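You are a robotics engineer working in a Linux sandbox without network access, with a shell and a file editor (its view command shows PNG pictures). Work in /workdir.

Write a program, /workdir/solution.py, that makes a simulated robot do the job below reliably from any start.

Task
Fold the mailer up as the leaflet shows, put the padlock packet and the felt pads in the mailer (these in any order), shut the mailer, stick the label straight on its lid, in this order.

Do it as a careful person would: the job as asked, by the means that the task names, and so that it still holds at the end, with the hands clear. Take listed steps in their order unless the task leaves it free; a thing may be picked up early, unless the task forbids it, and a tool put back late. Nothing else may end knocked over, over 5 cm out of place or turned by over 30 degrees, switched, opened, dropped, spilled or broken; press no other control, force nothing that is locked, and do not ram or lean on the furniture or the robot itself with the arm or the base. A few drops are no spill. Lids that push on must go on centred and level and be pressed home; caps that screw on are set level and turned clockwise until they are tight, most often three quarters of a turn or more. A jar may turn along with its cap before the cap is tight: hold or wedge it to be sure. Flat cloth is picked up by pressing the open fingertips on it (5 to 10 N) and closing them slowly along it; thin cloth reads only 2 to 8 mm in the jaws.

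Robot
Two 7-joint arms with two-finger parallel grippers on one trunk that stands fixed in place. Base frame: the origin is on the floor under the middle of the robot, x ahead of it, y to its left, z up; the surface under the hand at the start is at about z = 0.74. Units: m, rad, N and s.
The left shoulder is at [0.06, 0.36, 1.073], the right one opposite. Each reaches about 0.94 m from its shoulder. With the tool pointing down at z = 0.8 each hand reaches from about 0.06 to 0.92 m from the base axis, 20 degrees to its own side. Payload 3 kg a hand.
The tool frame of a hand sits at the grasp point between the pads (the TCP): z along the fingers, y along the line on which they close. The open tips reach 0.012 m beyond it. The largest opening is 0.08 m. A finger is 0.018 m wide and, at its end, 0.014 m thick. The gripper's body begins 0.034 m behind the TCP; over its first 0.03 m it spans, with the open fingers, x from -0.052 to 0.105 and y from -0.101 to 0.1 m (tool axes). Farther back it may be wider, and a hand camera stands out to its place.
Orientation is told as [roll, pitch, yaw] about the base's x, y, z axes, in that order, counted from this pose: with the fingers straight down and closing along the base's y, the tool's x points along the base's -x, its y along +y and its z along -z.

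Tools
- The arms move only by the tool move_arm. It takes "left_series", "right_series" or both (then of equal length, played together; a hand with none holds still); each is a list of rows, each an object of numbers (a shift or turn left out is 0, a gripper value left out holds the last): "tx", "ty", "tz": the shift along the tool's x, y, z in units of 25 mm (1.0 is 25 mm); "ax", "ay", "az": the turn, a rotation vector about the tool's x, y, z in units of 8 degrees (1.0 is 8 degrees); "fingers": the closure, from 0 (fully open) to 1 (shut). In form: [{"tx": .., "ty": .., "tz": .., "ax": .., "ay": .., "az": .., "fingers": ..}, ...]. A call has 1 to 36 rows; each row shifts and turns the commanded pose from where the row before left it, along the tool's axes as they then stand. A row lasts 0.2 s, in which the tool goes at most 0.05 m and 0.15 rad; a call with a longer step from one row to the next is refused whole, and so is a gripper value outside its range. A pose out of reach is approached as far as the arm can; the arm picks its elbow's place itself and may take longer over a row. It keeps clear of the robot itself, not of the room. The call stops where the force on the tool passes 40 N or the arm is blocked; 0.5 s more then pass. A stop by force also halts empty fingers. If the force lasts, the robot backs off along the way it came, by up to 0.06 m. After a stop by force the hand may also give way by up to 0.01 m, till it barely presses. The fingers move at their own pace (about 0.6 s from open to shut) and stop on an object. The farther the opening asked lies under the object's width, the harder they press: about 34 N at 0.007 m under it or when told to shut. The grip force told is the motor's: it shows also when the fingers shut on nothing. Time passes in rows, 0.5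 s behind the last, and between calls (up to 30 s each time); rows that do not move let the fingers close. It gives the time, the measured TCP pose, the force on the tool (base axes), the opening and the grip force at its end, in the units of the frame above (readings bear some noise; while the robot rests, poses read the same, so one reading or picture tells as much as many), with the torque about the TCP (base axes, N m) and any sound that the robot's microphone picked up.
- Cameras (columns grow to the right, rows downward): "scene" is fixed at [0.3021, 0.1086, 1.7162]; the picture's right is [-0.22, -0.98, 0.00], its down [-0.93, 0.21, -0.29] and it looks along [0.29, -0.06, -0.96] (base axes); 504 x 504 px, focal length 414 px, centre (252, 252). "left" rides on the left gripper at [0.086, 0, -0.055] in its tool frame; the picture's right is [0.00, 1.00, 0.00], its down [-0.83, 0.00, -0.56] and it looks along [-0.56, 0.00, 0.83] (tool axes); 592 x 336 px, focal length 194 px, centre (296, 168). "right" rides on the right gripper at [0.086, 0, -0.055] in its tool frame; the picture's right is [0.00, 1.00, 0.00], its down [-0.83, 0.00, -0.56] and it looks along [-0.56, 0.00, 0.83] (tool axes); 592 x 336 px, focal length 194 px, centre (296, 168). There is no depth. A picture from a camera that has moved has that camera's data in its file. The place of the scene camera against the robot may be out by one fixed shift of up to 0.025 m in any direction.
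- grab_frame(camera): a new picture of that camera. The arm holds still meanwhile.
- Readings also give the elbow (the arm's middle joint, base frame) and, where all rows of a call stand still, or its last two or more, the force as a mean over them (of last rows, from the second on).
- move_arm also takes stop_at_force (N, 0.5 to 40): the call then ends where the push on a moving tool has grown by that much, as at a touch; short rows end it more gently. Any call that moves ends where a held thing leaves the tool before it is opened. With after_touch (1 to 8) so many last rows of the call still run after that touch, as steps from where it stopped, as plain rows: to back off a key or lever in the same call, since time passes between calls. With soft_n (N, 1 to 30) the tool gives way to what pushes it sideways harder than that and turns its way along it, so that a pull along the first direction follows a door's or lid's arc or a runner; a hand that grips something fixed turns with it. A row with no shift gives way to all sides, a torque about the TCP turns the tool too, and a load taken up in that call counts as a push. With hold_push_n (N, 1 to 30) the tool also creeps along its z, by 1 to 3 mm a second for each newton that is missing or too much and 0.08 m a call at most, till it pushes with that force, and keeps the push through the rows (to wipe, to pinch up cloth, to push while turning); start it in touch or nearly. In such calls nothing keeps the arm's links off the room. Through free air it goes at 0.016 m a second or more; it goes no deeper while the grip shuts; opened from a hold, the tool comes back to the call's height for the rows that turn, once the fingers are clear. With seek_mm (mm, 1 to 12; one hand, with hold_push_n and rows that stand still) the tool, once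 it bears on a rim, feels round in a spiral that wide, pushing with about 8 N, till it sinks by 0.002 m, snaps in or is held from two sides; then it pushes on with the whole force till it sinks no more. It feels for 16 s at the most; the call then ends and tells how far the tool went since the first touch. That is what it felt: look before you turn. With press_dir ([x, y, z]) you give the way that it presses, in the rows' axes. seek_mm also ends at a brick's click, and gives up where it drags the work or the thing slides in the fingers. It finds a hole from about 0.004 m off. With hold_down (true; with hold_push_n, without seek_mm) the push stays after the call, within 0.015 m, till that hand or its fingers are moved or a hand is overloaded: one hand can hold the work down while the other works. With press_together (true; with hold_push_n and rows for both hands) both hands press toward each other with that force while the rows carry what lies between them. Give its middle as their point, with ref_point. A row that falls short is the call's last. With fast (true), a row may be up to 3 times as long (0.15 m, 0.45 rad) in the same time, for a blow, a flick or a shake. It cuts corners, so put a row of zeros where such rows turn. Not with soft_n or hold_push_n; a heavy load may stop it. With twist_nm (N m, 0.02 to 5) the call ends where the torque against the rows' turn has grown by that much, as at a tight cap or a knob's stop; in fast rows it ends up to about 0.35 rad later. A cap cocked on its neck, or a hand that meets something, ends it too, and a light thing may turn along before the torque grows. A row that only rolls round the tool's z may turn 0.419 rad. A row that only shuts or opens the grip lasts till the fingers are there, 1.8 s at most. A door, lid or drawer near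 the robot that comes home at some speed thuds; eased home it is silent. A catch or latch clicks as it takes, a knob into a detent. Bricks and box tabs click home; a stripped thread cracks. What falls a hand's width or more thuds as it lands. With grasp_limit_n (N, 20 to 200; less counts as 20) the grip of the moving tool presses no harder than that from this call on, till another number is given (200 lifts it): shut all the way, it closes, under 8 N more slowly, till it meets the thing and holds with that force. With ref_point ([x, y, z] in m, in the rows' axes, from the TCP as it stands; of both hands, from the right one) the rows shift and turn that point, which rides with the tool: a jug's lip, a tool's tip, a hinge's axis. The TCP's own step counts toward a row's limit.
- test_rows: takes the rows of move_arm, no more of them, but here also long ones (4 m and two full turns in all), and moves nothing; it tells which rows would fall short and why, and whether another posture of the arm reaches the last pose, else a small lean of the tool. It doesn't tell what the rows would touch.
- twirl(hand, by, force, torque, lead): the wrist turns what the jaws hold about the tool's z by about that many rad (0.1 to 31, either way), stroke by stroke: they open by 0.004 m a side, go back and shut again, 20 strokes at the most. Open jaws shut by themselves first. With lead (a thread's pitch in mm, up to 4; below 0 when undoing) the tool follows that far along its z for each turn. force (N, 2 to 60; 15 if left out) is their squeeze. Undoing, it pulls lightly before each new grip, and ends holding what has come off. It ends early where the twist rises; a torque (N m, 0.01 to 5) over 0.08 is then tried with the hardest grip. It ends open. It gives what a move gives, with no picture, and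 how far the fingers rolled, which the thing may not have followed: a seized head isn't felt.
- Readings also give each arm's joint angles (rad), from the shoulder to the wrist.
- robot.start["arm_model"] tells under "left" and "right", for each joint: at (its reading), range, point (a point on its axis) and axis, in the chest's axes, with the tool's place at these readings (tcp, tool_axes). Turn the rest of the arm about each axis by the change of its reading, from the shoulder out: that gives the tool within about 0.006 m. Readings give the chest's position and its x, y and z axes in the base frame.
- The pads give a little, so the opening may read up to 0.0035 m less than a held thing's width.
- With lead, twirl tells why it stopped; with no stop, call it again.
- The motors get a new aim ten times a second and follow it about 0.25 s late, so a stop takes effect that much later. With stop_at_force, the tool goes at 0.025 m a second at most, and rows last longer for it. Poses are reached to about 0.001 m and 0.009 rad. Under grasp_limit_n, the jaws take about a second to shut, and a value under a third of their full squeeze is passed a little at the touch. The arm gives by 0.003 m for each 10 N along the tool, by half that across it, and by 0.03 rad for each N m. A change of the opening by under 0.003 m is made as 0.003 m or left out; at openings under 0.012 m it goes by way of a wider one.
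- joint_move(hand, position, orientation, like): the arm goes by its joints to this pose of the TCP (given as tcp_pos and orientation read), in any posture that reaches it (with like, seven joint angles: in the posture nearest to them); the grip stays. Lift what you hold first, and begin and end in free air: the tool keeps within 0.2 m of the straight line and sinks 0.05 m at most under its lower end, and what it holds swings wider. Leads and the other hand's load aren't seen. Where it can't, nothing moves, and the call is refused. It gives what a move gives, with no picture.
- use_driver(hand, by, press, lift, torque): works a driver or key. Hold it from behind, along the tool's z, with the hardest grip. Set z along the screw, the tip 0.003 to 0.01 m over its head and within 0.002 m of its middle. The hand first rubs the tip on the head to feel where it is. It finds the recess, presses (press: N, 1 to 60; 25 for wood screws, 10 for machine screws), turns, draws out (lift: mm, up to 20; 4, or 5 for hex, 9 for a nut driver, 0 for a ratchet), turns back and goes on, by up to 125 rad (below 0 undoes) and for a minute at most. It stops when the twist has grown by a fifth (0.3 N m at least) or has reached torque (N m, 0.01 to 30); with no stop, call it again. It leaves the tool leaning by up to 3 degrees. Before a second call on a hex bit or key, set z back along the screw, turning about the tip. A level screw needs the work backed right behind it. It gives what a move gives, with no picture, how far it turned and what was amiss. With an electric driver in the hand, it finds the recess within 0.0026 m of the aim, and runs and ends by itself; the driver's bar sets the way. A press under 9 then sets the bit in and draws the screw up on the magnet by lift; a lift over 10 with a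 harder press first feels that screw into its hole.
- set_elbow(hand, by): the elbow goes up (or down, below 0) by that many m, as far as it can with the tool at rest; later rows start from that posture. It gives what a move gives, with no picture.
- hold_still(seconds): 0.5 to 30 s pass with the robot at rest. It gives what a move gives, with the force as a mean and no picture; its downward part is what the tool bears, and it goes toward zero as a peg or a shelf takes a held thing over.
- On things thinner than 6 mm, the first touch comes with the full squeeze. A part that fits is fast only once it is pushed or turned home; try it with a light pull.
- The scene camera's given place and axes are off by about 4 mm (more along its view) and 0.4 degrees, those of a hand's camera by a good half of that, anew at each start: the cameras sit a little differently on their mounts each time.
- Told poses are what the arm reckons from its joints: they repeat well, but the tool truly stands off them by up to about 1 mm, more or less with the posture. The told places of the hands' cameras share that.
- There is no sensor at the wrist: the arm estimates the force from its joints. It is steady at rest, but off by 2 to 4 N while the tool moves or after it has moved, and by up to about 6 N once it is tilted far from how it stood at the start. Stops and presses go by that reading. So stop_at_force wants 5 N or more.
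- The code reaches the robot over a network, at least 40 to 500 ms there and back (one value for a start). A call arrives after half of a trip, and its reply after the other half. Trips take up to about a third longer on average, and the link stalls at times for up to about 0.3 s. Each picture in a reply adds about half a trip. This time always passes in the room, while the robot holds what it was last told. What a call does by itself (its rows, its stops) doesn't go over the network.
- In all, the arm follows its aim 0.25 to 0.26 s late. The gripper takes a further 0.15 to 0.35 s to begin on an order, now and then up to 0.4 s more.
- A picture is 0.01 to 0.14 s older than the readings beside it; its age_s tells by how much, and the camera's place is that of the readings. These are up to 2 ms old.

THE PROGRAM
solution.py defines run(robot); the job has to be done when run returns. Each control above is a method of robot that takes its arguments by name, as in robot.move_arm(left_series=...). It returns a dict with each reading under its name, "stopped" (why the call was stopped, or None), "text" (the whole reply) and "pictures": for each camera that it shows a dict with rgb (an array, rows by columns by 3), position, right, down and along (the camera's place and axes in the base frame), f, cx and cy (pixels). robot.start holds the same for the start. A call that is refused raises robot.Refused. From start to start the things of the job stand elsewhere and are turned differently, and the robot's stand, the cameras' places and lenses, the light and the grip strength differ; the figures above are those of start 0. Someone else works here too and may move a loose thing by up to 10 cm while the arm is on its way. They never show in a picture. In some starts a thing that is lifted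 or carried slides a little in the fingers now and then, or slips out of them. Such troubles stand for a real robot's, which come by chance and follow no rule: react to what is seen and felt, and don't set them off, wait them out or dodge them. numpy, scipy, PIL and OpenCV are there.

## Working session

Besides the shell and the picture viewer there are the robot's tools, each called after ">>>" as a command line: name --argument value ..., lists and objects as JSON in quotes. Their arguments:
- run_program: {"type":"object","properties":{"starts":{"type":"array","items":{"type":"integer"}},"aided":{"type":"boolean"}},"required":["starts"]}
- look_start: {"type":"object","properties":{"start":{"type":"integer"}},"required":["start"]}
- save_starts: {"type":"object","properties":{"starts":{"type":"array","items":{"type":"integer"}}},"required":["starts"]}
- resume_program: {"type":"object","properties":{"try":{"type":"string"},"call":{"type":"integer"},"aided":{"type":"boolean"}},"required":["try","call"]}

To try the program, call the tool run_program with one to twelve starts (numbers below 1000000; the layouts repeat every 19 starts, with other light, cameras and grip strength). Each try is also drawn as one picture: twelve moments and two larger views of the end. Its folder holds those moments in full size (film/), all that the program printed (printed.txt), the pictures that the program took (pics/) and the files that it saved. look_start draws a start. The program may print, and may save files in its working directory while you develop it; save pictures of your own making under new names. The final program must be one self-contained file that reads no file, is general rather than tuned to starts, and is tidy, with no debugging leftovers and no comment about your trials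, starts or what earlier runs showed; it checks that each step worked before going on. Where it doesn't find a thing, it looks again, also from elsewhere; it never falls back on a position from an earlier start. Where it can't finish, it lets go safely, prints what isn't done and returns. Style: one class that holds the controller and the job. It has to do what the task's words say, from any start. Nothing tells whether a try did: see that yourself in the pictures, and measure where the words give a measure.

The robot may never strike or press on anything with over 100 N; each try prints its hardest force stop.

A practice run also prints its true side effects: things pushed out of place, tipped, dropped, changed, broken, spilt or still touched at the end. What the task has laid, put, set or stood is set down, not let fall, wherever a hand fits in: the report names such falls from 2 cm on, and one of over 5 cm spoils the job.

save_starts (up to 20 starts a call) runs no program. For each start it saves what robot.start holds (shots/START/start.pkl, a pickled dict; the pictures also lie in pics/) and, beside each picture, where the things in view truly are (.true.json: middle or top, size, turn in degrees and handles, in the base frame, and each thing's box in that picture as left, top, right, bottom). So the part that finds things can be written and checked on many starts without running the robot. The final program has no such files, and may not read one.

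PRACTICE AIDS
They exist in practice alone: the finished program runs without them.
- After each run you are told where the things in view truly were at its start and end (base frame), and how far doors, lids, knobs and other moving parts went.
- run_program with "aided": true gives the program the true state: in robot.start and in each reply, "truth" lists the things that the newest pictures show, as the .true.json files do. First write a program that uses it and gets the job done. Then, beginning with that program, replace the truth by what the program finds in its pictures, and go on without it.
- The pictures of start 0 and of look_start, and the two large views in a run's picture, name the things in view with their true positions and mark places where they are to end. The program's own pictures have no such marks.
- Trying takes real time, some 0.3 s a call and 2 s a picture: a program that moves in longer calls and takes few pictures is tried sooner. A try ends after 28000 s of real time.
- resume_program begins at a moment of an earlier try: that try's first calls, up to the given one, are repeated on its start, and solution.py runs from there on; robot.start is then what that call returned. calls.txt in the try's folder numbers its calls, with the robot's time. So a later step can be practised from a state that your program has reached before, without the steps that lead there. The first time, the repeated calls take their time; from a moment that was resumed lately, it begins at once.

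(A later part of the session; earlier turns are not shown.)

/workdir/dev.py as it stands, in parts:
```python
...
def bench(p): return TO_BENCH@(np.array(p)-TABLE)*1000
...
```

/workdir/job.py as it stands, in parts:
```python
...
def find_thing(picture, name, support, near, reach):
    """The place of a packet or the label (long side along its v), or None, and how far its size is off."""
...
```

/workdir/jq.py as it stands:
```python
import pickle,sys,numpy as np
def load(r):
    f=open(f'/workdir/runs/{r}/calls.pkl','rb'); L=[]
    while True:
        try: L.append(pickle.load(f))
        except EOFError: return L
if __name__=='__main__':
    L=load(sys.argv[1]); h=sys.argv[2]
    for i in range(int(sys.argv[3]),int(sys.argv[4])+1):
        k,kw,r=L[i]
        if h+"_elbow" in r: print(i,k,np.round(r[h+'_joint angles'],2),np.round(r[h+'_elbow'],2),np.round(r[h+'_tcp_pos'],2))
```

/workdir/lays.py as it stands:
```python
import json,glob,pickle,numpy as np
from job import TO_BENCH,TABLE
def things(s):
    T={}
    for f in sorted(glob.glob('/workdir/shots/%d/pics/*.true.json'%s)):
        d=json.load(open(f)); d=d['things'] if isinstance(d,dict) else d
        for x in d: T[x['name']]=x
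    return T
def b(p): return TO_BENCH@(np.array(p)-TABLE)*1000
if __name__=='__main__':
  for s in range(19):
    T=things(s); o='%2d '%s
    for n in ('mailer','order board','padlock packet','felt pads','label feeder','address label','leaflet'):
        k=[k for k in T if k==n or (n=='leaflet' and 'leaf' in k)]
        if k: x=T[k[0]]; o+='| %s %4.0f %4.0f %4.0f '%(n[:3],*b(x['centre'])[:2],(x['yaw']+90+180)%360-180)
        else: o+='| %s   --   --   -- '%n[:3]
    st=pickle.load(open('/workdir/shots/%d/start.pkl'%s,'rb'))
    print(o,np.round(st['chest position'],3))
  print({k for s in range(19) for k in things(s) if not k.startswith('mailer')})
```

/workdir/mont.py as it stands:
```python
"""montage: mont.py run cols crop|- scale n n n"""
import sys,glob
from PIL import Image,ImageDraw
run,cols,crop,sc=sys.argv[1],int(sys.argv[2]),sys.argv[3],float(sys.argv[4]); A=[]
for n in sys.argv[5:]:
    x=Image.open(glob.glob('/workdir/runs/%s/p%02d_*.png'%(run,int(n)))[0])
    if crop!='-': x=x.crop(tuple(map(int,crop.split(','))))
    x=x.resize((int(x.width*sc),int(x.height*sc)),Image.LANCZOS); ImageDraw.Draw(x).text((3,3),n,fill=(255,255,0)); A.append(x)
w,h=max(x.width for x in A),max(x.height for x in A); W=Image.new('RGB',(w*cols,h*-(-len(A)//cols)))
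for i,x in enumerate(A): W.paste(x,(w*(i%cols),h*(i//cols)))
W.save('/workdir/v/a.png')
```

>>> run_program --starts '[8,12,9,14,15]' --aided true

```text
start 8: the program ran to its end; ended at 630 s after 281 calls; force stops 2, the hardest at 42 N; side effects: none; picture: runs/048_start8/film.png
truly, at the start (base frame, m): mailer middle [0.366, -0.046, 0.741], turned -103.0 degrees; padlock packet middle [0.405, 0.326, 0.765], turned -123.0 degrees; mailer inside top [0.37, -0.047, 0.743], turned -103.0 degrees; felt pads middle [0.485, 0.266, 0.763], turned -132.0 degrees; address label middle [0.494, -0.343, 0.815], turned -94.0 degrees; mailer right lid wing middle [0.516, -0.195, 0.741], turned to 0.0 degrees (shut 90.0, open 0.0); label feeder middle [0.534, -0.346, 0.777], turned -94.0 degrees; mailer right back ear middle [0.425, -0.185, 0.741], turned to 0.0 degrees (shut 90.0, open 0.0); mailer lid middle [0.541, -0.088, 0.741], turned to -0.0 degrees (shut 90.0, open 0.0); order board middle [0.445, 0.296, 0.747], turned -127.0 degrees; mailer back wall middle [0.454, -0.067, 0.741], turned to -0.0 degrees (shut 90.0, open 0.0); mailer right outer wall middle [0.336, -0.173, 0.741], turned to -0.0 degrees (shut 90.0, open 0.0); mailer tuck flap middle [0.624, -0.107, 0.741], turned to -0.0 degrees (shut 90.0, open 0.0); mailer right wall top middle [0.328, -0.206, 0.741], turned to 0.0 degrees (shut 90.0, open 0.0); mailer right inner wall middle [0.32, -0.24, 0.741], turned to 0.0 degrees (shut 90.0, open 0.0); mailer left inner wall middle [0.412, 0.148, 0.741], turned to 0.0 degrees (shut 90.0, open 0.0)
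truly, at the end (base frame, m): address label middle [0.414, -0.345, 0.74], turned -81.0 degrees; mailer left wall top middle [0.426, 0.035, 0.804], turned to 91.0 degrees (shut 90.0, open 0.0); mailer left outer wall middle [0.426, 0.039, 0.773], turned to 89.6 degrees (shut 90.0, open 0.0); mailer left lid wing middle [0.426, 0.028, 0.779], turned to 89.0 degrees (shut 90.0, open 0.0); mailer left inner wall middle [0.426, 0.032, 0.773], turned to 88.4 degrees (shut 90.0, open 0.0); order board middle [0.445, 0.296, 0.747], turned -127.0 degrees; mailer lid middle [0.427, -0.06, 0.802], turned to 91.1 degrees (shut 90.0, open 0.0); label feeder middle [0.534, -0.346, 0.777], turned -94.0 degrees; mailer back wall middle [0.485, -0.059, 0.773], turned to 91.1 degrees (shut 90.0, open 0.0); mailer front wall middle [0.367, -0.06, 0.773], turned to 89.2 degrees (shut 90.0, open 0.0); mailer right wall top middle [0.428, -0.155, 0.804], turned to 93.5 degrees (shut 90.0, open 0.0); mailer right lid wing middle [0.428, -0.147, 0.779], turned to 89.0 degrees (shut 90.0, open 0.0); mailer right inner wall middle [0.428, -0.151, 0.773], turned to 85.8 degrees (shut 90.0, open 0.0); mailer right outer wall middle [0.428, -0.158, 0.773], turned to 89.6 degrees (shut 90.0, open 0.0); mailer leaflet middle [0.774, -0.025, 0.873], turned -101.0 degrees; orange t-shirt middle [0.621, -0.67, 0.772], its own corners (two of the hem, then the upper outer ends) [[0.536, -0.685, 0.742], [0.613, -0.667, 0.741], [0.669, -0.769, 0.741], [0.564, -0.596, 0.741]], the middle of its top edge [0.711, -0.698, 0.742], 20% lying open
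truly, parts that move: mailer right lid wing turns from 90 (shut) to 0 (open) degrees: 0 at the start, 0 to 152.7 on the way, 89 at the end; mailer right back ear turns from 90 (shut) to 0 (open) degrees: 0 at the start, 0 to 159.5 on the way, 89.5 at the end; mailer lid turns from 90 (shut) to 0 (open) degrees: -0 at the start, -84.9 to 91.2 on the way, 91.1 at the end; mailer back wall turns from 90 (shut) to 0 (open) degrees: -0 at the start, -0 to 125.2 on the way, 91.1 at the end; mailer right outer wall turns from 90 (shut) to 0 (open) degrees: -0 at the start, -0 to 90.3 on the way, 89.6 at the end; mailer tuck flap turns from 90 (shut) to 0 (open) degrees: -0 at the start, -0.5 to 111.4 on the way, 88.4 at the end; mailer right wall top turns from 90 (shut) to 0 (open) degrees: 0 at the start, -0.1 to 99.3 on the way, 93.5 at the end; mailer right inner wall turns from 90 (shut) to 0 (open) degrees: 0 at the start, 0 to 109.3 on the way, 85.8 at the end

start 12: the program ran to its end; ended at 694 s after 289 calls; force stops 0; side effects: none; picture: runs/048_start12/film.png
truly, at the start (base frame, m): mailer middle [0.459, -0.032, 0.741], turned -75.0 degrees; padlock packet middle [0.526, 0.414, 0.765], turned -158.0 degrees; mailer inside top [0.463, -0.031, 0.743], turned -75.0 degrees; felt pads middle [0.557, 0.319, 0.763], turned -167.0 degrees; address label middle [0.538, -0.323, 0.815], turned -119.0 degrees; order board middle [0.541, 0.366, 0.747], turned -162.0 degrees; mailer left inner wall middle [0.406, 0.16, 0.741], turned to 0.0 degrees (shut 90.0, open 0.0); label feeder middle [0.573, -0.342, 0.777], turned -119.0 degrees; mailer left wall top middle [0.415, 0.127, 0.741], turned to 0.0 degrees (shut 90.0, open 0.0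); mailer right inner wall middle [0.512, -0.224, 0.741], turned to 0.0 degrees (shut 90.0, open 0.0); mailer right wall top middle [0.503, -0.191, 0.741], turned to 0.0 degrees (shut 90.0, open 0.0); mailer left back ear middle [0.513, 0.108, 0.741], turned to 0.0 degrees (shut 90.0, open 0.0); mailer left outer wall middle [0.424, 0.093, 0.741], turned to -0.0 degrees (shut 90.0, open 0.0); mailer right back ear middle [0.577, -0.125, 0.741], turned to 0.0 degrees (shut 90.0, open 0.0); mailer right outer wall middle [0.493, -0.157, 0.741], turned to -0.0 degrees (shut 90.0, open 0.0); mailer right lid wing middle [0.662, -0.091, 0.741], turned to 0.0 degrees (shut 90.0, open 0.0)
truly, at the end (base frame, m): address label middle [0.538, -0.323, 0.815], turned -119.0 degrees; mailer left wall top middle [0.447, 0.093, 0.804], turned to 91.5 degrees (shut 90.0, open 0.0); mailer left outer wall middle [0.447, 0.096, 0.773], turned to 89.6 degrees (shut 90.0, open 0.0); mailer left lid wing middle [0.448, 0.085, 0.779], turned to 89.0 degrees (shut 90.0, open 0.0); mailer left inner wall middle [0.447, 0.089, 0.773], turned to 87.9 degrees (shut 90.0, open 0.0); order board middle [0.541, 0.366, 0.747], turned -162.0 degrees; mailer lid middle [0.449, -0.003, 0.802], turned to 91.4 degrees (shut 90.0, open 0.0); label feeder middle [0.573, -0.342, 0.777], turned -119.0 degrees; mailer back wall middle [0.507, -0.002, 0.773], turned to 90.9 degrees (shut 90.0, open 0.0); mailer front wall middle [0.39, -0.004, 0.773], turned to 89.4 degrees (shut 90.0, open 0.0); mailer right wall top middle [0.45, -0.098, 0.804], turned to 92.6 degrees (shut 90.0, open 0.0); mailer right lid wing middle [0.451, -0.09, 0.779], turned to 89.0 degrees (shut 90.0, open 0.0); mailer right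 inner wall middle [0.45, -0.094, 0.773], turned to 86.7 degrees (shut 90.0, open 0.0); orange t-shirt middle [0.721, -0.62, 0.772], its own corners (two of the hem, then the upper outer ends) [[0.636, -0.635, 0.742], [0.713, -0.617, 0.741], [0.769, -0.719, 0.741], [0.664, -0.546, 0.741]], the middle of its top edge [0.811, -0.648, 0.742], 20% lying open; mailer right outer wall middle [0.45, -0.101, 0.773], turned to 89.6 degrees (shut 90.0, open 0.0)
truly, parts that move: mailer left inner wall turns from 90 (shut) to 0 (open) degrees: 0 at the start, 0 to 111.5 on the way, 87.9 at the end; mailer left wall top turns from 90 (shut) to 0 (open) degrees: 0 at the start, 0 to 99 on the way, 91.5 at the end; mailer right inner wall turns from 90 (shut) to 0 (open) degrees: 0 at the start, 0 to 110.4 on the way, 86.7 at the end; mailer right wall top turns from 90 (shut) to 0 (open) degrees: 0 at the start, 0 to 99.3 on the way, 92.6 at the end; mailer left back ear turns from 90 (shut) to 0 (open) degrees: 0 at the start, -6.5 to 149.3 on the way, 89.5 at the end; mailer left outer wall turns from 90 (shut) to 0 (open) degrees: -0 at the start, -0 to 90.4 on the way, 89.6 at the end; mailer right back ear turns from 90 (shut) to 0 (open) degrees: 0 at the start, -6.5 to 158.3 on the way, 89.5 at the end; mailer right outer wall turns from 90 (shut) to 0 (open) degrees: -0 at the start, -0 to 90.4 on the way, 89.6 at the end

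start 9: the program ran to its end; ended at 735 s after 304 calls; force stops 1, the hardest at 40 N; side effects: none; picture: runs/048_start9/film.png
truly, at the start (base frame, m): mailer middle [0.476, -0.071, 0.741], turned -58.0 degrees; padlock packet middle [0.472, 0.295, 0.765], turned -158.0 degrees; mailer inside top [0.479, -0.068, 0.743], turned -58.0 degrees; felt pads middle [0.502, 0.199, 0.763], turned -167.0 degrees; address label middle [0.54, -0.449, 0.815], turned -75.0 degrees; mailer right inner wall middle [0.582, -0.239, 0.741], turned to 0.0 degrees (shut 90.0, open 0.0); mailer right wall top middle [0.564, -0.21, 0.741], turned to 0.0 degrees (shut 90.0, open 0.0); mailer right outer wall middle [0.545, -0.18, 0.741], turned to -0.0 degrees (shut 90.0, open 0.0); mailer right front ear middle [0.465, -0.221, 0.741], turned to -0.0 degrees (shut 90.0, open 0.0); mailer left lid wing middle [0.569, 0.119, 0.741], turned to 0.0 degrees (shut 90.0, open 0.0); label feeder middle [0.579, -0.438, 0.777], turned -75.0 degrees; mailer tuck flap middle [0.7, 0.071, 0.741], turned to -0.0 degrees (shut 90.0, open 0.0); mailer right back ear middle [0.616, -0.125, 0.741], turned to 0.0 degrees (shut 90.0, open 0.0); order board middle [0.487, 0.247, 0.747], turned -162.0 degrees; mailer lid middle [0.628, 0.025, 0.741], turned to -0.0 degrees (shut 90.0, open 0.0); mailer front wall middle [0.4, -0.119, 0.741], turned to 0.0 degrees (shut 90.0, open 0.0)
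truly, at the end (base frame, m): address label middle [0.447, -0.143, 0.804], turned -90.0 degrees; mailer lid middle [0.447, -0.12, 0.802], turned to 91.5 degrees (shut 90.0, open 0.0); mailer right wall top middle [0.446, -0.215, 0.804], turned to 92.7 degrees (shut 90.0, open 0.0); mailer back wall middle [0.505, -0.121, 0.773], turned to 90.8 degrees (shut 90.0, open 0.0); mailer right lid wing middle [0.447, -0.208, 0.779], turned to 89.0 degrees (shut 90.0, open 0.0); mailer right inner wall middle [0.446, -0.212, 0.773], turned to 86.7 degrees (shut 90.0, open 0.0); mailer left wall top middle [0.448, -0.025, 0.804], turned to 91.1 degrees (shut 90.0, open 0.0); mailer right outer wall middle [0.446, -0.219, 0.773], turned to 89.6 degrees (shut 90.0, open 0.0); mailer tuck flap middle [0.39, -0.12, 0.772], turned to 88.1 degrees (shut 90.0, open 0.0); mailer front wall middle [0.387, -0.12, 0.773], turned to 89.4 degrees (shut 90.0, open 0.0); mailer right front ear middle [0.413, -0.215, 0.772], turned to 89.5 degrees (shut 90.0, open 0.0); mailer left lid wing middle [0.449, -0.033, 0.779], turned to 89.0 degrees (shut 90.0, open 0.0); mailer left inner wall middle [0.448, -0.029, 0.773], turned to 88.3 degrees (shut 90.0, open 0.0); mailer left outer wall middle [0.448, -0.022, 0.773], turned to 89.6 degrees (shut 90.0, open 0.0); mailer left front ear middle [0.415, -0.025, 0.772], turned to 89.5 degrees (shut 90.0, open 0.0); order board middle [0.487, 0.247, 0.747], turned -162.0 degrees
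truly, parts that move: mailer right inner wall turns from 90 (shut) to 0 (open) degrees: 0 at the start, 0 to 110.2 on the way, 86.7 at the end; mailer right wall top turns from 90 (shut) to 0 (open) degrees: 0 at the start, 0 to 99.4 on the way, 92.7 at the end; mailer right outer wall turns from 90 (shut) to 0 (open) degrees: -0 at the start, -0 to 90.4 on the way, 89.6 at the end; mailer right front ear turns from 90 (shut) to 0 (open) degrees: -0 at the start, -56.7 to 151 on the way, 89.5 at the end; mailer left lid wing turns from 90 (shut) to 0 (open) degrees: 0 at the start, 0 to 153 on the way, 89 at the end; mailer tuck flap turns from 90 (shut) to 0 (open) degrees: -0 at the start, -1.3 to 112.7 on the way, 88.1 at the end; mailer right back ear turns from 90 (shut) to 0 (open) degrees: 0 at the start, 0 to 159.3 on the way, 89.5 at the end; mailer lid turns from 90 (shut) to 0 (open) degrees: -0 at the start, -85.9 to 91.5 on the way, 91.5 at the end

start 14: the program ran to its end; ended at 707 s after 307 calls; force stops 0; side effects: none; picture: runs/048_start14/film.png
truly, at the start (base frame, m): mailer middle [0.485, -0.03, 0.741], turned -91.0 degrees; padlock packet middle [0.571, 0.37, 0.765], turned -161.0 degrees; mailer inside top [0.489, -0.03, 0.743], turned -91.0 degrees; felt pads middle [0.598, 0.274, 0.763], turned -170.0 degrees; address label middle [0.606, -0.434, 0.815], turned -88.0 degrees; mailer left inner wall middle [0.49, 0.169, 0.741], turned to 0.0 degrees (shut 90.0, open 0.0); mailer left wall top middle [0.489, 0.135, 0.741], turned to 0.0 degrees (shut 90.0, open 0.0); order board middle [0.585, 0.322, 0.747], turned -165.0 degrees; mailer left outer wall middle [0.488, 0.1, 0.741], turned to -0.0 degrees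 (shut 90.0, open 0.0); mailer left back ear middle [0.577, 0.089, 0.741], turned to 0.0 degrees (shut 90.0, open 0.0); mailer right lid wing middle [0.662, -0.145, 0.741], turned to 0.0 degrees (shut 90.0, open 0.0); mailer right back ear middle [0.571, -0.153, 0.741], turned to 0.0 degrees (shut 90.0, open 0.0); mailer right wall top middle [0.481, -0.195, 0.741], turned to 0.0 degrees (shut 90.0, open 0.0); mailer right inner wall middle [0.48, -0.229, 0.741], turned to 0.0 degrees (shut 90.0, open 0.0); mailer left front ear middle [0.399, 0.093, 0.741], turned to -0.0 degrees (shut 90.0, open 0.0); mailer left lid wing middle [0.668, 0.076, 0.741], turned to 0.0 degrees (shut 90.0, open 0.0)
truly, at the end (base frame, m): address label middle [0.447, -0.061, 0.804], turned -90.0 degrees; mailer lid middle [0.448, -0.043, 0.802], turned to 91.4 degrees (shut 90.0, open 0.0); mailer right wall top middle [0.449, -0.138, 0.804], turned to 92.6 degrees (shut 90.0, open 0.0); mailer back wall middle [0.506, -0.042, 0.773], turned to 90.9 degrees (shut 90.0, open 0.0); mailer right lid wing middle [0.45, -0.13, 0.779], turned to 89.0 degrees (shut 90.0, open 0.0); mailer right inner wall middle [0.449, -0.134, 0.773], turned to 86.8 degrees (shut 90.0, open 0.0); mailer left wall top middle [0.446, 0.053, 0.804], turned to 91.5 degrees (shut 90.0, open 0.0); mailer right outer wall middle [0.449, -0.141, 0.773], turned to 89.6 degrees (shut 90.0, open 0.0); mailer tuck flap middle [0.391, -0.044, 0.772], turned to 88.1 degrees (shut 90.0, open 0.0); mailer front wall middle [0.388, -0.044, 0.773], turned to 89.3 degrees (shut 90.0, open 0.0); mailer right front ear middle [0.416, -0.138, 0.772], turned to 89.5 degrees (shut 90.0, open 0.0); mailer left lid wing middle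 [0.447, 0.045, 0.779], turned to 89.0 degrees (shut 90.0, open 0.0); mailer left inner wall middle [0.446, 0.049, 0.773], turned to 87.9 degrees (shut 90.0, open 0.0); mailer left outer wall middle [0.446, 0.056, 0.773], turned to 89.6 degrees (shut 90.0, open 0.0); mailer left front ear middle [0.413, 0.052, 0.772], turned to 89.5 degrees (shut 90.0, open 0.0); order board middle [0.585, 0.322, 0.747], turned -165.0 degrees
truly, parts that move: mailer left inner wall turns from 90 (shut) to 0 (open) degrees: 0 at the start, 0 to 108.2 on the way, 87.9 at the end; mailer left wall top turns from 90 (shut) to 0 (open) degrees: 0 at the start, -0.1 to 99 on the way, 91.5 at the end; mailer left outer wall turns from 90 (shut) to 0 (open) degrees: -0 at the start, -0 to 90.4 on the way, 89.6 at the end; mailer left back ear turns from 90 (shut) to 0 (open) degrees: 0 at the start, -7.2 to 146.5 on the way, 89.5 at the end; mailer right lid wing turns from 90 (shut) to 0 (open) degrees: 0 at the start, 0 to 154.1 on the way, 89 at the end; mailer right back ear turns from 90 (shut) to 0 (open) degrees: 0 at the start, -7.2 to 160.1 on the way, 89.5 at the end; mailer right wall top turns from 90 (shut) to 0 (open) degrees: 0 at the start, 0 to 99.1 on the way, 92.6 at the end; mailer right inner wall turns from 90 (shut) to 0 (open) degrees: 0 at the start, 0 to 110 on the way, 86.8 at the end

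start 15: the program ran to its end; ended at 680 s after 303 calls; force stops 0; side effects: none; picture: runs/048_start15/film.png
truly, at the start (base frame, m): mailer middle [0.388, 0.029, 0.741], turned -112.0 degrees; padlock packet middle [0.45, 0.408, 0.765], turned -25.0 degrees; mailer inside top [0.392, 0.028, 0.743], turned -112.0 degrees; felt pads middle [0.498, 0.496, 0.763], turned -34.0 degrees; address label middle [0.54, -0.244, 0.815], turned -68.0 degrees; order board middle [0.474, 0.452, 0.747], turned -29.0 degrees; label feeder middle [0.577, -0.229, 0.777], turned -68.0 degrees; mailer right lid wing middle [0.514, -0.141, 0.741], turned to 0.0 degrees (shut 90.0, open 0.0); mailer tuck flap middle [0.633, -0.07, 0.741], turned to -0.0 degrees (shut 90.0, open 0.0); mailer lid middle [0.554, -0.038, 0.741], turned to -0.0 degrees (shut 90.0, open 0.0); mailer leaflet middle [0.817, -0.028, 0.873], turned -92.0 degrees; mailer right back ear middle [0.425, -0.117, 0.741], turned to 0.0 degrees (shut 90.0, open 0.0); mailer back wall middle [0.472, -0.005, 0.741], turned to -0.0 degrees (shut 90.0, open 0.0); mailer left inner wall middle [0.462, 0.214, 0.741], turned to 0.0 degrees (shut 90.0, open 0.0); mailer left lid wing middle [0.596, 0.064, 0.741], turned to 0.0 degrees (shut 90.0, open 0.0); mailer left wall top middle [0.449, 0.182, 0.741], turned to 0.0 degrees (shut 90.0, open 0.0)
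truly, at the end (base frame, m): address label middle [0.441, -0.007, 0.804], turned -88.0 degrees; mailer lid middle [0.444, 0.013, 0.802], turned to 91.5 degrees (shut 90.0, open 0.0); mailer right wall top middle [0.444, -0.082, 0.804], turned to 93.2 degrees (shut 90.0, open 0.0); mailer back wall middle [0.502, 0.014, 0.773], turned to 90.8 degrees (shut 90.0, open 0.0); mailer right lid wing middle [0.445, -0.074, 0.779], turned to 89.0 degrees (shut 90.0, open 0.0); mailer right inner wall middle [0.444, -0.078, 0.773], turned to 86.1 degrees (shut 90.0, open 0.0); mailer left wall top middle [0.443, 0.109, 0.804], turned to 91.5 degrees (shut 90.0, open 0.0); mailer right outer wall middle [0.444, -0.085, 0.773], turned to 89.6 degrees (shut 90.0, open 0.0); mailer tuck flap middle [0.387, 0.013, 0.772], turned to 88.1 degrees (shut 90.0, open 0.0); mailer front wall middle [0.384, 0.013, 0.773], turned to 89.3 degrees (shut 90.0, open 0.0); mailer right front ear middle [0.411, -0.082, 0.772], turned to 89.5 degrees (shut 90.0, open 0.0); mailer left lid wing middle [0.444, 0.101, 0.779], turned to 89.0 degrees (shut 90.0, open 0.0); mailer left inner wall middle [0.443, 0.105, 0.773], turned to 87.9 degrees (shut 90.0, open 0.0); mailer left outer wall middle [0.443, 0.112, 0.773], turned to 89.6 degrees (shut 90.0, open 0.0); mailer left front ear middle [0.41, 0.108, 0.772], turned to 89.5 degrees (shut 90.0, open 0.0); label feeder middle [0.576, -0.229, 0.777], turned -67.0 degrees
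truly, parts that move: mailer right lid wing turns from 90 (shut) to 0 (open) degrees: 0 at the start, 0 to 152.8 on the way, 89 at the end; mailer tuck flap turns from 90 (shut) to 0 (open) degrees: -0 at the start, -1.4 to 114.2 on the way, 88.1 at the end; mailer lid turns from 90 (shut) to 0 (open) degrees: -0 at the start, -87.8 to 91.5 on the way, 91.5 at the end; mailer right back ear turns from 90 (shut) to 0 (open) degrees: 0 at the start, -7.4 to 158.7 on the way, 89.5 at the end; mailer back wall turns from 90 (shut) to 0 (open) degrees: -0 at the start, -0 to 138.4 on the way, 90.8 at the end; mailer left inner wall turns from 90 (shut) to 0 (open) degrees: 0 at the start, 0 to 111.5 on the way, 87.9 at the end; mailer left lid wing turns from 90 (shut) to 0 (open) degrees: 0 at the start, 0 to 154.2 on the way, 89 at the end; mailer left wall top turns from 90 (shut) to 0 (open) degrees: 0 at the start, 0 to 99.3 on the way, 91.5 at the end
```

```bash
cd /workdir; for r in runs/048_*; do echo "### $r"; grep -E "EXC|DONE|STOP|heard|reach|-> False|-> None|label_on_lid|more like.*True" $r/log.txt | grep -v "changed by as much" | sed -E 's/\{[^}]*f[+-][^}]*\}//; s/~?[lr](FE|BE|OW|WT|IW|WG)=(8[0-9]|9[0-9]|-?[0-4]) //g' | cut -c1-190 | head -16; done
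```

```text
### runs/048_start12
   more like {'left front ear': 0.0} True 31
   more like {'left front ear': 0.0} True 34
132 342.4 roll_inner_w:873 L[-93 -8 32] e[1 0 9|0] F[-4 -3 26] g10.8/10N  | heard: click, click
181 476.2 roll_inner_w:873 R[94 -7 31] e[-0 1 9|0] F[5 -1 26] g10.8/8N  | heard: click, click
EXC Trouble('the label cannot be found') [('f', 12), ('stick_label', 1127), ('wrap', 82), ('pick_label', 1084), ('find_label', 1080)]
### runs/048_start14
118 290.7 roll_inner_w:867 L[-88 -9 38] g27.6  STOP row 17 (left hand): the held thing left the tool; the commanded pose 
125 309.8 roll_inner_w:873 L[-94 -7 31] e[0 1 9|0] F[-5 -3 24] g11.2/6N  | heard: click, click
171 431.4 roll_inner_w:867 R[87 -8 38] g27.6  STOP row 17 (right hand): the held thing left the tool; the commanded pose
175 442.1 roll_inner_w:873 R[94 -8 31] e[0 0 9|0] F[11 0 26] g10.8/9N  | heard: click, click
== label_on_lid -> [18.6 -0.6 -1. ] LID=91 BW=91 TF=88 FW=89 add[18 -1 64|-1 t2] box[-0 -1 1|-0] t0: call 294, t=691
== label_on_lid -> [18.6 -0.6 -1. ] LID=91 BW=91 TF=88 FW=89 add[18 -1 64|-1 t2] box[0 -1 1|-0] t0: call 306, t=706
DONE
### runs/048_start15
121 289.2 roll_inner_w:873 L[-95 -8 32] e[-0 0 10|0] F[-8 -0 30] g10.2/16N  | heard: click, click
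170 419.3 roll_inner_w:873 R[92 -8 33] e[-2 0 10|1] F[0 -3 24] g10.2/16N  | heard: click, click
== label_on_lid -> [20.1 -2.8  1.8] TF=88 LID=91 BW=91 FW=89 add[19 -3 64|2 t2] box[-1 0 1|-0] t0: call 290, t=665
== label_on_lid -> [19.8 -2.9  1. ] TF=88 LID=92 BW=91 FW=89 add[20 -3 64|2 t2] box[-0 0 1|-0] t0: call 302, t=679
DONE
### runs/048_start8
26  41.2 bend_front_c:647 L[-45 -140 18] | left hand out of reach, : row 8 (row 8: the arm would meet the robot's body; short by 0.019 m and 0.0 rad)
51  96.4 fold_back_wa:684 L[-66 76 181]  STOP row 28 (left hand): the force on the tool passed its limit at 40 N (t
122 300.1 roll_inner_w:873 L[-94 -8 33] e[0 0 10|0] F[-8 -4 29] g10.8/11N  | heard: click, click
157 385.1 raise_side_w:841 R[265 2 55] F[4 1 1] STOP row 4 (right hand): the force on the tool passed its limit at 42 N (t
170 421.4 roll_inner_w:867 R[87 -8 42] g27.8  STOP row 17 (right hand): the held thing left the tool; the commanded pose
173 427.6 roll_inner_w:872 R[90 -8 42] g26.3 | right hand out of reach, : row 1 (row 1: the arm can't take that pose from this posture; short by 0.0 m and 0.052 rad)
175 433.0 roll_inner_w:873 R[95 -8 31] e[1 0 9|0] F[-0 -3 30] g10.8/12N  | heard: click, click
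EXC Trouble('the label cannot be found') [('f', 12), ('stick_label', 1127), ('wrap', 82), ('pick_label', 1084), ('find_label', 1080)]
### runs/048_start9
51 106.7 fold_back_wa:684 L[-67 74 181]  STOP row 28 (left hand): the force on the tool passed its limit at 40 N (t
122 314.9 roll_inner_w:873 L[-95 -7 33] e[-1 1 10|0] F[-11 -5 32] g10.6/14N  | heard: click, click
171 452.3 roll_inner_w:873 R[93 -8 32] e[-1 0 10|0] F[4 -2 26] g10.3/13N  | heard: click, click
== label_on_lid -> [22.2  0.9  0.7] TF=88 LID=91 FW=89 BW=91 add[22 2 64|1 t2] box[0 1 1|-0] t0: call 291, t=718
== label_on_lid -> [22.2  1.2  0.7] TF=88 LID=92 FW=89 BW=91 add[22 1 64|1 t2] box[-1 1 1|-0] t0: call 303, t=734
DONE
```

```bash
cd /workdir && ls runs/048_start12/p*.png | tail -6; n=$(ls runs/048_start12/p*.png | wc -l); python3 mont.py 048_start12 2 - 1 $((n-4)) $((n-3)) $((n-2)) $((n-1)); python3 - <<'E'
from jq import load
import pickle,glob,numpy as np
from dev import *
for f in sorted(glob.glob('runs/048_start8/p*.pkl')):
    p=pickle.load(open(f,'rb')); t=p['truth'].get('address label')
    if t and 'address label' in p['fresh']: print(f[16:-4],bench(t['centre']).round(0),t['tilt'],end='; ')
print()
for f in sorted(glob.glob('runs/048_start12/p*.pkl'))[-5:-1]:
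    p=pickle.load(open(f,'rb')); t=p['truth'].get('address label'); c=bench(t['centre']); print(f[17:],c,find_thing(p,'label',75,c,150))
E
./lg 048_start8 "^15[3-9] " 14 230 full
```

```text
runs/048_start12/p49_right_L153.png
runs/048_start12/p50_right_L1084.png
runs/048_start12/p51_right_L1084.png
runs/048_start12/p52_right_L1084.png
runs/048_start12/p53_right_L1084.png
runs/048_start12/p54_scene_exc.png
p01_left_L1142 [343. 494.  75.] 0; p02_right_L1142 [343. 494.  75.] 0; p03_left_L1142 [343. 494.  75.] 0; p04_right_L1142 [343. 494.  75.] 0; p05_left_L153 [343. 494.  75.] 0; p06_right_L153 [343. 494.  75.] 0; p07_left_L153 [343. 494.  75.] 0; p08_right_L153 [343. 494.  75.] 0; p09_left_L153 [343. 494.  75.] 0; p10_left_L153 [343. 494.  75.] 0; p11_right_L153 [343. 494.  75.] 0; p12_left_L153 [343. 494.  75.] 0; p13_left_L153 [343. 494.  75.] 0; p14_right_L153 [343. 494.  75.] 0; p15_left_L153 [343. 494.  75.] 0; p16_right_L153 [343. 494.  75.] 0; p17_left_L153 [343. 494.  75.] 0; p18_left_L153 [343. 494.  75.] 0; p19_left_L153 [343. 494.  75.] 0; p20_left_L153 [343. 494.  75.] 0; p21_right_L153 [343. 494.  75.] 0; p22_left_L153 [343. 494.  75.] 0; p23_right_L153 [343. 494.  75.] 0; p24_right_L153 [343. 494.  75.] 0; p25_right_L153 [343. 494.  75.] 0; p26_right_L153 [345. 414.   0.] 180; p27_left_L918 [345. 414.   0.] 180; p28_left_L82 [345. 414.   0.] 180; p29_left_L153 [345. 414.   0.] 180; p30_right_L153 [345. 414.   0.] 180; p31_left_L82 [345. 414.   0.] 180; p32_left_L82 [345. 414.   0.] 180; p33_left_L918 [345. 414.   0.] 180; p34_left_L82 [345. 414.   0.] 180; p35_left_L153 [345. 414.   0.] 180; p36_right_L153 [345. 414.   0.] 180; p37_left_L82 [345. 414.   0.] 180; p38_left_L82 [345. 414.   0.] 180; p39_left_L153 [345. 414.   0.] 180; p40_right_L153 [345. 414.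   0.] 180; p41_left_L153 [345. 414.   0.] 180; p42_right_L153 [345. 414.   0.] 180; p43_left_L153 [345. 414.   0.] 180; p44_right_L153 [345. 414.   0.] 180; p45_left_L153 [345. 414.   0.] 180; p46_right_L153 [345. 414.   0.] 180; p47_left_L153 [345. 414.   0.] 180; p48_right_L153 [345. 414.   0.] 180; p49_right_L1084 [345. 414.   0.] 180; p50_right_L1084 [345. 414.   0.] 180; p51_right_L1084 [345. 414.   0.] 180; p52_right_L1084 [345. 414.   0.] 180; p53_scene_exc [345. 414.   0.] 180; 
p50_right_L1084.pkl [323. 538.  75.] (array([268.24996948, 570.25      ,   0.        ]), np.float64(148.99996948242188))
p51_right_L1084.pkl [323. 538.  75.] (array([2.68973755e+02, 5.60165222e+02, 4.40728039e-01]), np.float64(170.63861083984375))
p52_right_L1084.pkl [323. 538.  75.] (array([213.12496948, 617.12493896,   0.        ]), np.float64(55.249969482421875))
p53_right_L1084.pkl [323. 538.  75.] (array([210.125, 622.   ,   0.   ]), np.float64(45.5))
153 378.9 fold_ears:824 R[172 -20 98]
 >> ~LID=-44 ~TF=56 box[-1 0 2|0] t0
== fold_ears ~LID=-44 ~TF=56 box[-1 0 2|0] t0 #153
154 381.3 seen:784 R[250 -0 200]
 >> LID=-44 ~TF=56 box[-1 0 2|0] t0
   look@785 moved 1 share 0.92 box [-48. 450.   0.] err [1.6 0.  0. ] FW:90 LID:-48 TF:52 | LID=-44 ~TF=56 box[-2 0 2|0] t0
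   more like {'right front ear': 0.0} False -83
   more like {'right back ear': 0.0} False -347
156 383.8 raise_side_w:839 L[-75 -60 68] g2.9/23N R[270 0 110]
 >> ~LID=-44 ~TF=56 box[-4 -1 27|0] t9
157 385.1 raise_side_w:841 R[265 2 55] F[4 1 1] STOP row 4 (right hand): the force on the tool passed its limit at 42 N (t
 >> ~LID=-44 ~TF=56 box[-4 -1 27|0] t9
158 385.9 raise_side_w:841 L[-75 -59 68] g2.9/23N
 >> ~LID=-44 ~TF=56 box[-5 0 27|0] t9
```

View /workdir/v/a.png

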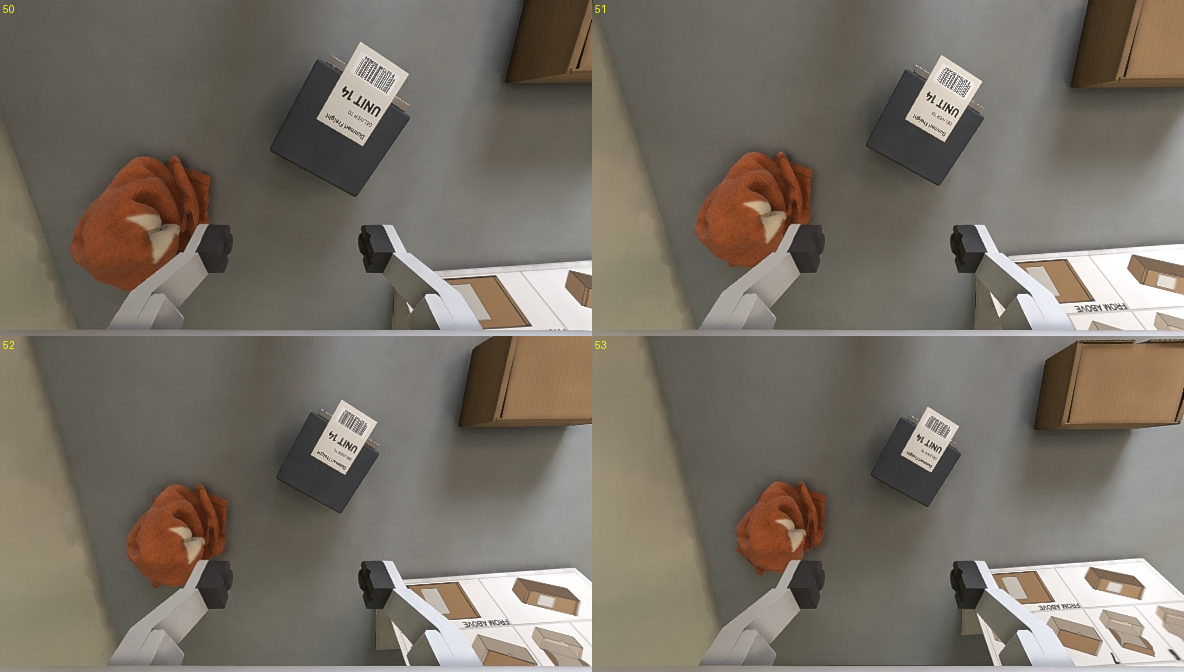

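```bash
cd /workdir && sed -n 1,30p t7.py; cat t14.py | head -30; ./lg 048_start8 "^(50|51|52) " 6 250 full;  ./lg 048_start9 "^(51) " 6 250 full; python3 jq.py 048_start8 right 170 175
```

```text
from lays import *
from job import *
EDGE=[358,259,360,309,308,258,273,307,210,308,310,360,311,258,310,260,312,360,308]
def rect(c,yaw,a,b_):
    P=np.array([(x,y) for x in np.linspace(-a,a,15) for y in np.linspace(-b_,b_,15)])
    return c+P@np.array([[cos(yaw),sin(yaw)],[-sin(yaw),cos(yaw)]])
def layout(s):
    T=things(s); m=T['mailer']; pl=np.r_[b(m['centre'])[:2],m['yaw']+90]
    l=T['address label']; y=l['yaw']+90; F=rect(b(l['centre'])[:2]+40*np.array([-sin(y),cos(y)]),y,60,59)
    p,q=b(T['padlock packet']['centre'])[:2],b(T['felt pads']['centre'])[:2]; B=rect((p+q)/2,np.degrees(np.arctan2(*(p-q)[::-1])),105,60)
    return pl,F,B
def rel(P,pl): return (P-pl[:2])@np.array([[cos(pl[2]),-sin(pl[2])],[sin(pl[2]),cos(pl[2])]])
def gap(P,r): return np.min(np.max([r[0]-P[:,0],P[:,0]-r[1],r[2]-P[:,1],P[:,1]-r[3]],0))
if __name__=='__main__':
  for s in range(19):
    pl,F,B=layout(s); c=Packer.__new__(Packer); c.around={LEFT:B,RIGHT:F}; flat=[(232,-60,60),(150,-122,122),(142,122,235)]
    goal=c.free_place((40,EDGE[s]),[EDGE[s]+97],{LEFT:flat,RIGHT:flat})
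    def sweep(P,r): return min(gap(rel(P,pl+(goal-pl)*k),r) for k in np.linspace(0,1,9))
    print(s,pl.round(),goal,'az-90 %.0f az180 %.0f'%(sweep(F,(67,267,46,104)),sweep(F,(138,219,-25,175))),'| finger/board %.0f wall/board %.0f wing/feeder %.0f wall/feeder %.0f'%(sweep(B,(-181,-153,66,84)),sweep(B,(-232,0,-58,58)),sweep(F,(0,141,150,215)),sweep(F,(0,232,-58,58))))
from dev import *
import glob
for f in sorted(glob.glob('runs/042_start0/p*right_L938.pkl')+glob.glob('runs/04[01]*/p0[1-6]_right*.pkl')+glob.glob('runs/0[34][2-9]*/p02_*.pkl')):
    p=pickle.load(open(f,'rb')); T=p['truth']; o=f[5:32]
    if 'address label' not in T or 'mount' not in p: continue
    p=remounted(p,p['mount'][RIGHT]); t=T['address label']
    c=bench(t['centre']); pl,off=find_thing(p,'label',75,c[:2]+30,150)
    w,g,l=tints(p); tv=top_view(l,p,75,c[0]+np.arange(-25,25.),c[1]+np.arange(-25,25.))
    o+=' | none' if pl is None else ' | %s %.1f off %.0f'%((pl[:2]-c[:2]).round(1),(pl[2]-t['yaw']-90+90)%180-90,off)
    print(o,'h%.0f'%bench(p['position'])[2],'white %.2f'%np.nanpercentile(tv,85))
50  90.3 fold_back_wa:682 L[-131 256 78]
 >> BW=26 FW=38 box[0 -1 1|-0] t0
51  96.4 fold_back_wa:684 L[-66 76 181] {f+/LID 0, f+/TF 0, f-/LID 0, f-/TF 0} STOP row 28 (left hand): the force on the tool passed its limit at 40 N (t
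 >> LID=6 BW=78 FW=38 box[4 -16 3|4] t1
52  97.5 fold_back_wa:684 R[11 -34 17] e[0 1 6|0] F[0 3 24] {cam/FW 0, f+/table 2, f+/base 0, f-/table 2, f-/base 0}
 >> LID=6 BW=80 FW=38 box[4 -16 1|4] t0
51 106.7 fold_back_wa:684 L[-67 74 181] {f+/LID 0, f+/TF 0, f-/LID 0, f-/TF 0} STOP row 28 (left hand): the force on the tool passed its limit at 40 N (t
 >> LID=6 FW=38 BW=80 box[2 -14 3|3] t1
52 107.9 fold_back_wa:684 R[11 -35 17] e[0 -0 7|0] F[-1 -1 25] {cam/FW 0, f+/base 0, f-/base 0}
 >> LID=6 FW=38 BW=81 box[2 -14 1|3] t0
54 118.9 fold_back_wa:684 L[-45 18 58] e[0 7 5|0] F[2 12 10] {f+/BW 0, f+/LID 0, f-/BW 0, f-/LID 0}
 >> LID=-23 FW=38 BW=128 box[1 -15 1|3] t0
170 move_arm [-0.6   1.18  1.22  2.26 -1.46  1.04  1.55] [ 0.35 -0.47  1.17] [ 0.44 -0.04  0.78]
171 move_arm [-0.6   1.18  1.21  2.26 -1.46  1.05  1.55] [ 0.35 -0.47  1.17] [ 0.44 -0.04  0.78]
172 move_arm [-0.56  1.14  1.21  2.24 -1.42  1.11  1.56] [ 0.36 -0.45  1.18] [ 0.44 -0.04  0.78]
173 move_arm [-0.57  1.14  1.21  2.24 -1.43  1.09  1.56] [ 0.35 -0.46  1.18] [ 0.44 -0.04  0.78]
174 move_arm [-0.55  1.13  1.2   2.23 -1.42  1.12  1.56] [ 0.36 -0.45  1.18] [ 0.44 -0.05  0.78]
175 move_arm [-0.53  1.13  1.18  2.23 -1.42  1.11  1.56] [ 0.36 -0.45  1.18] [ 0.44 -0.05  0.77]
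```

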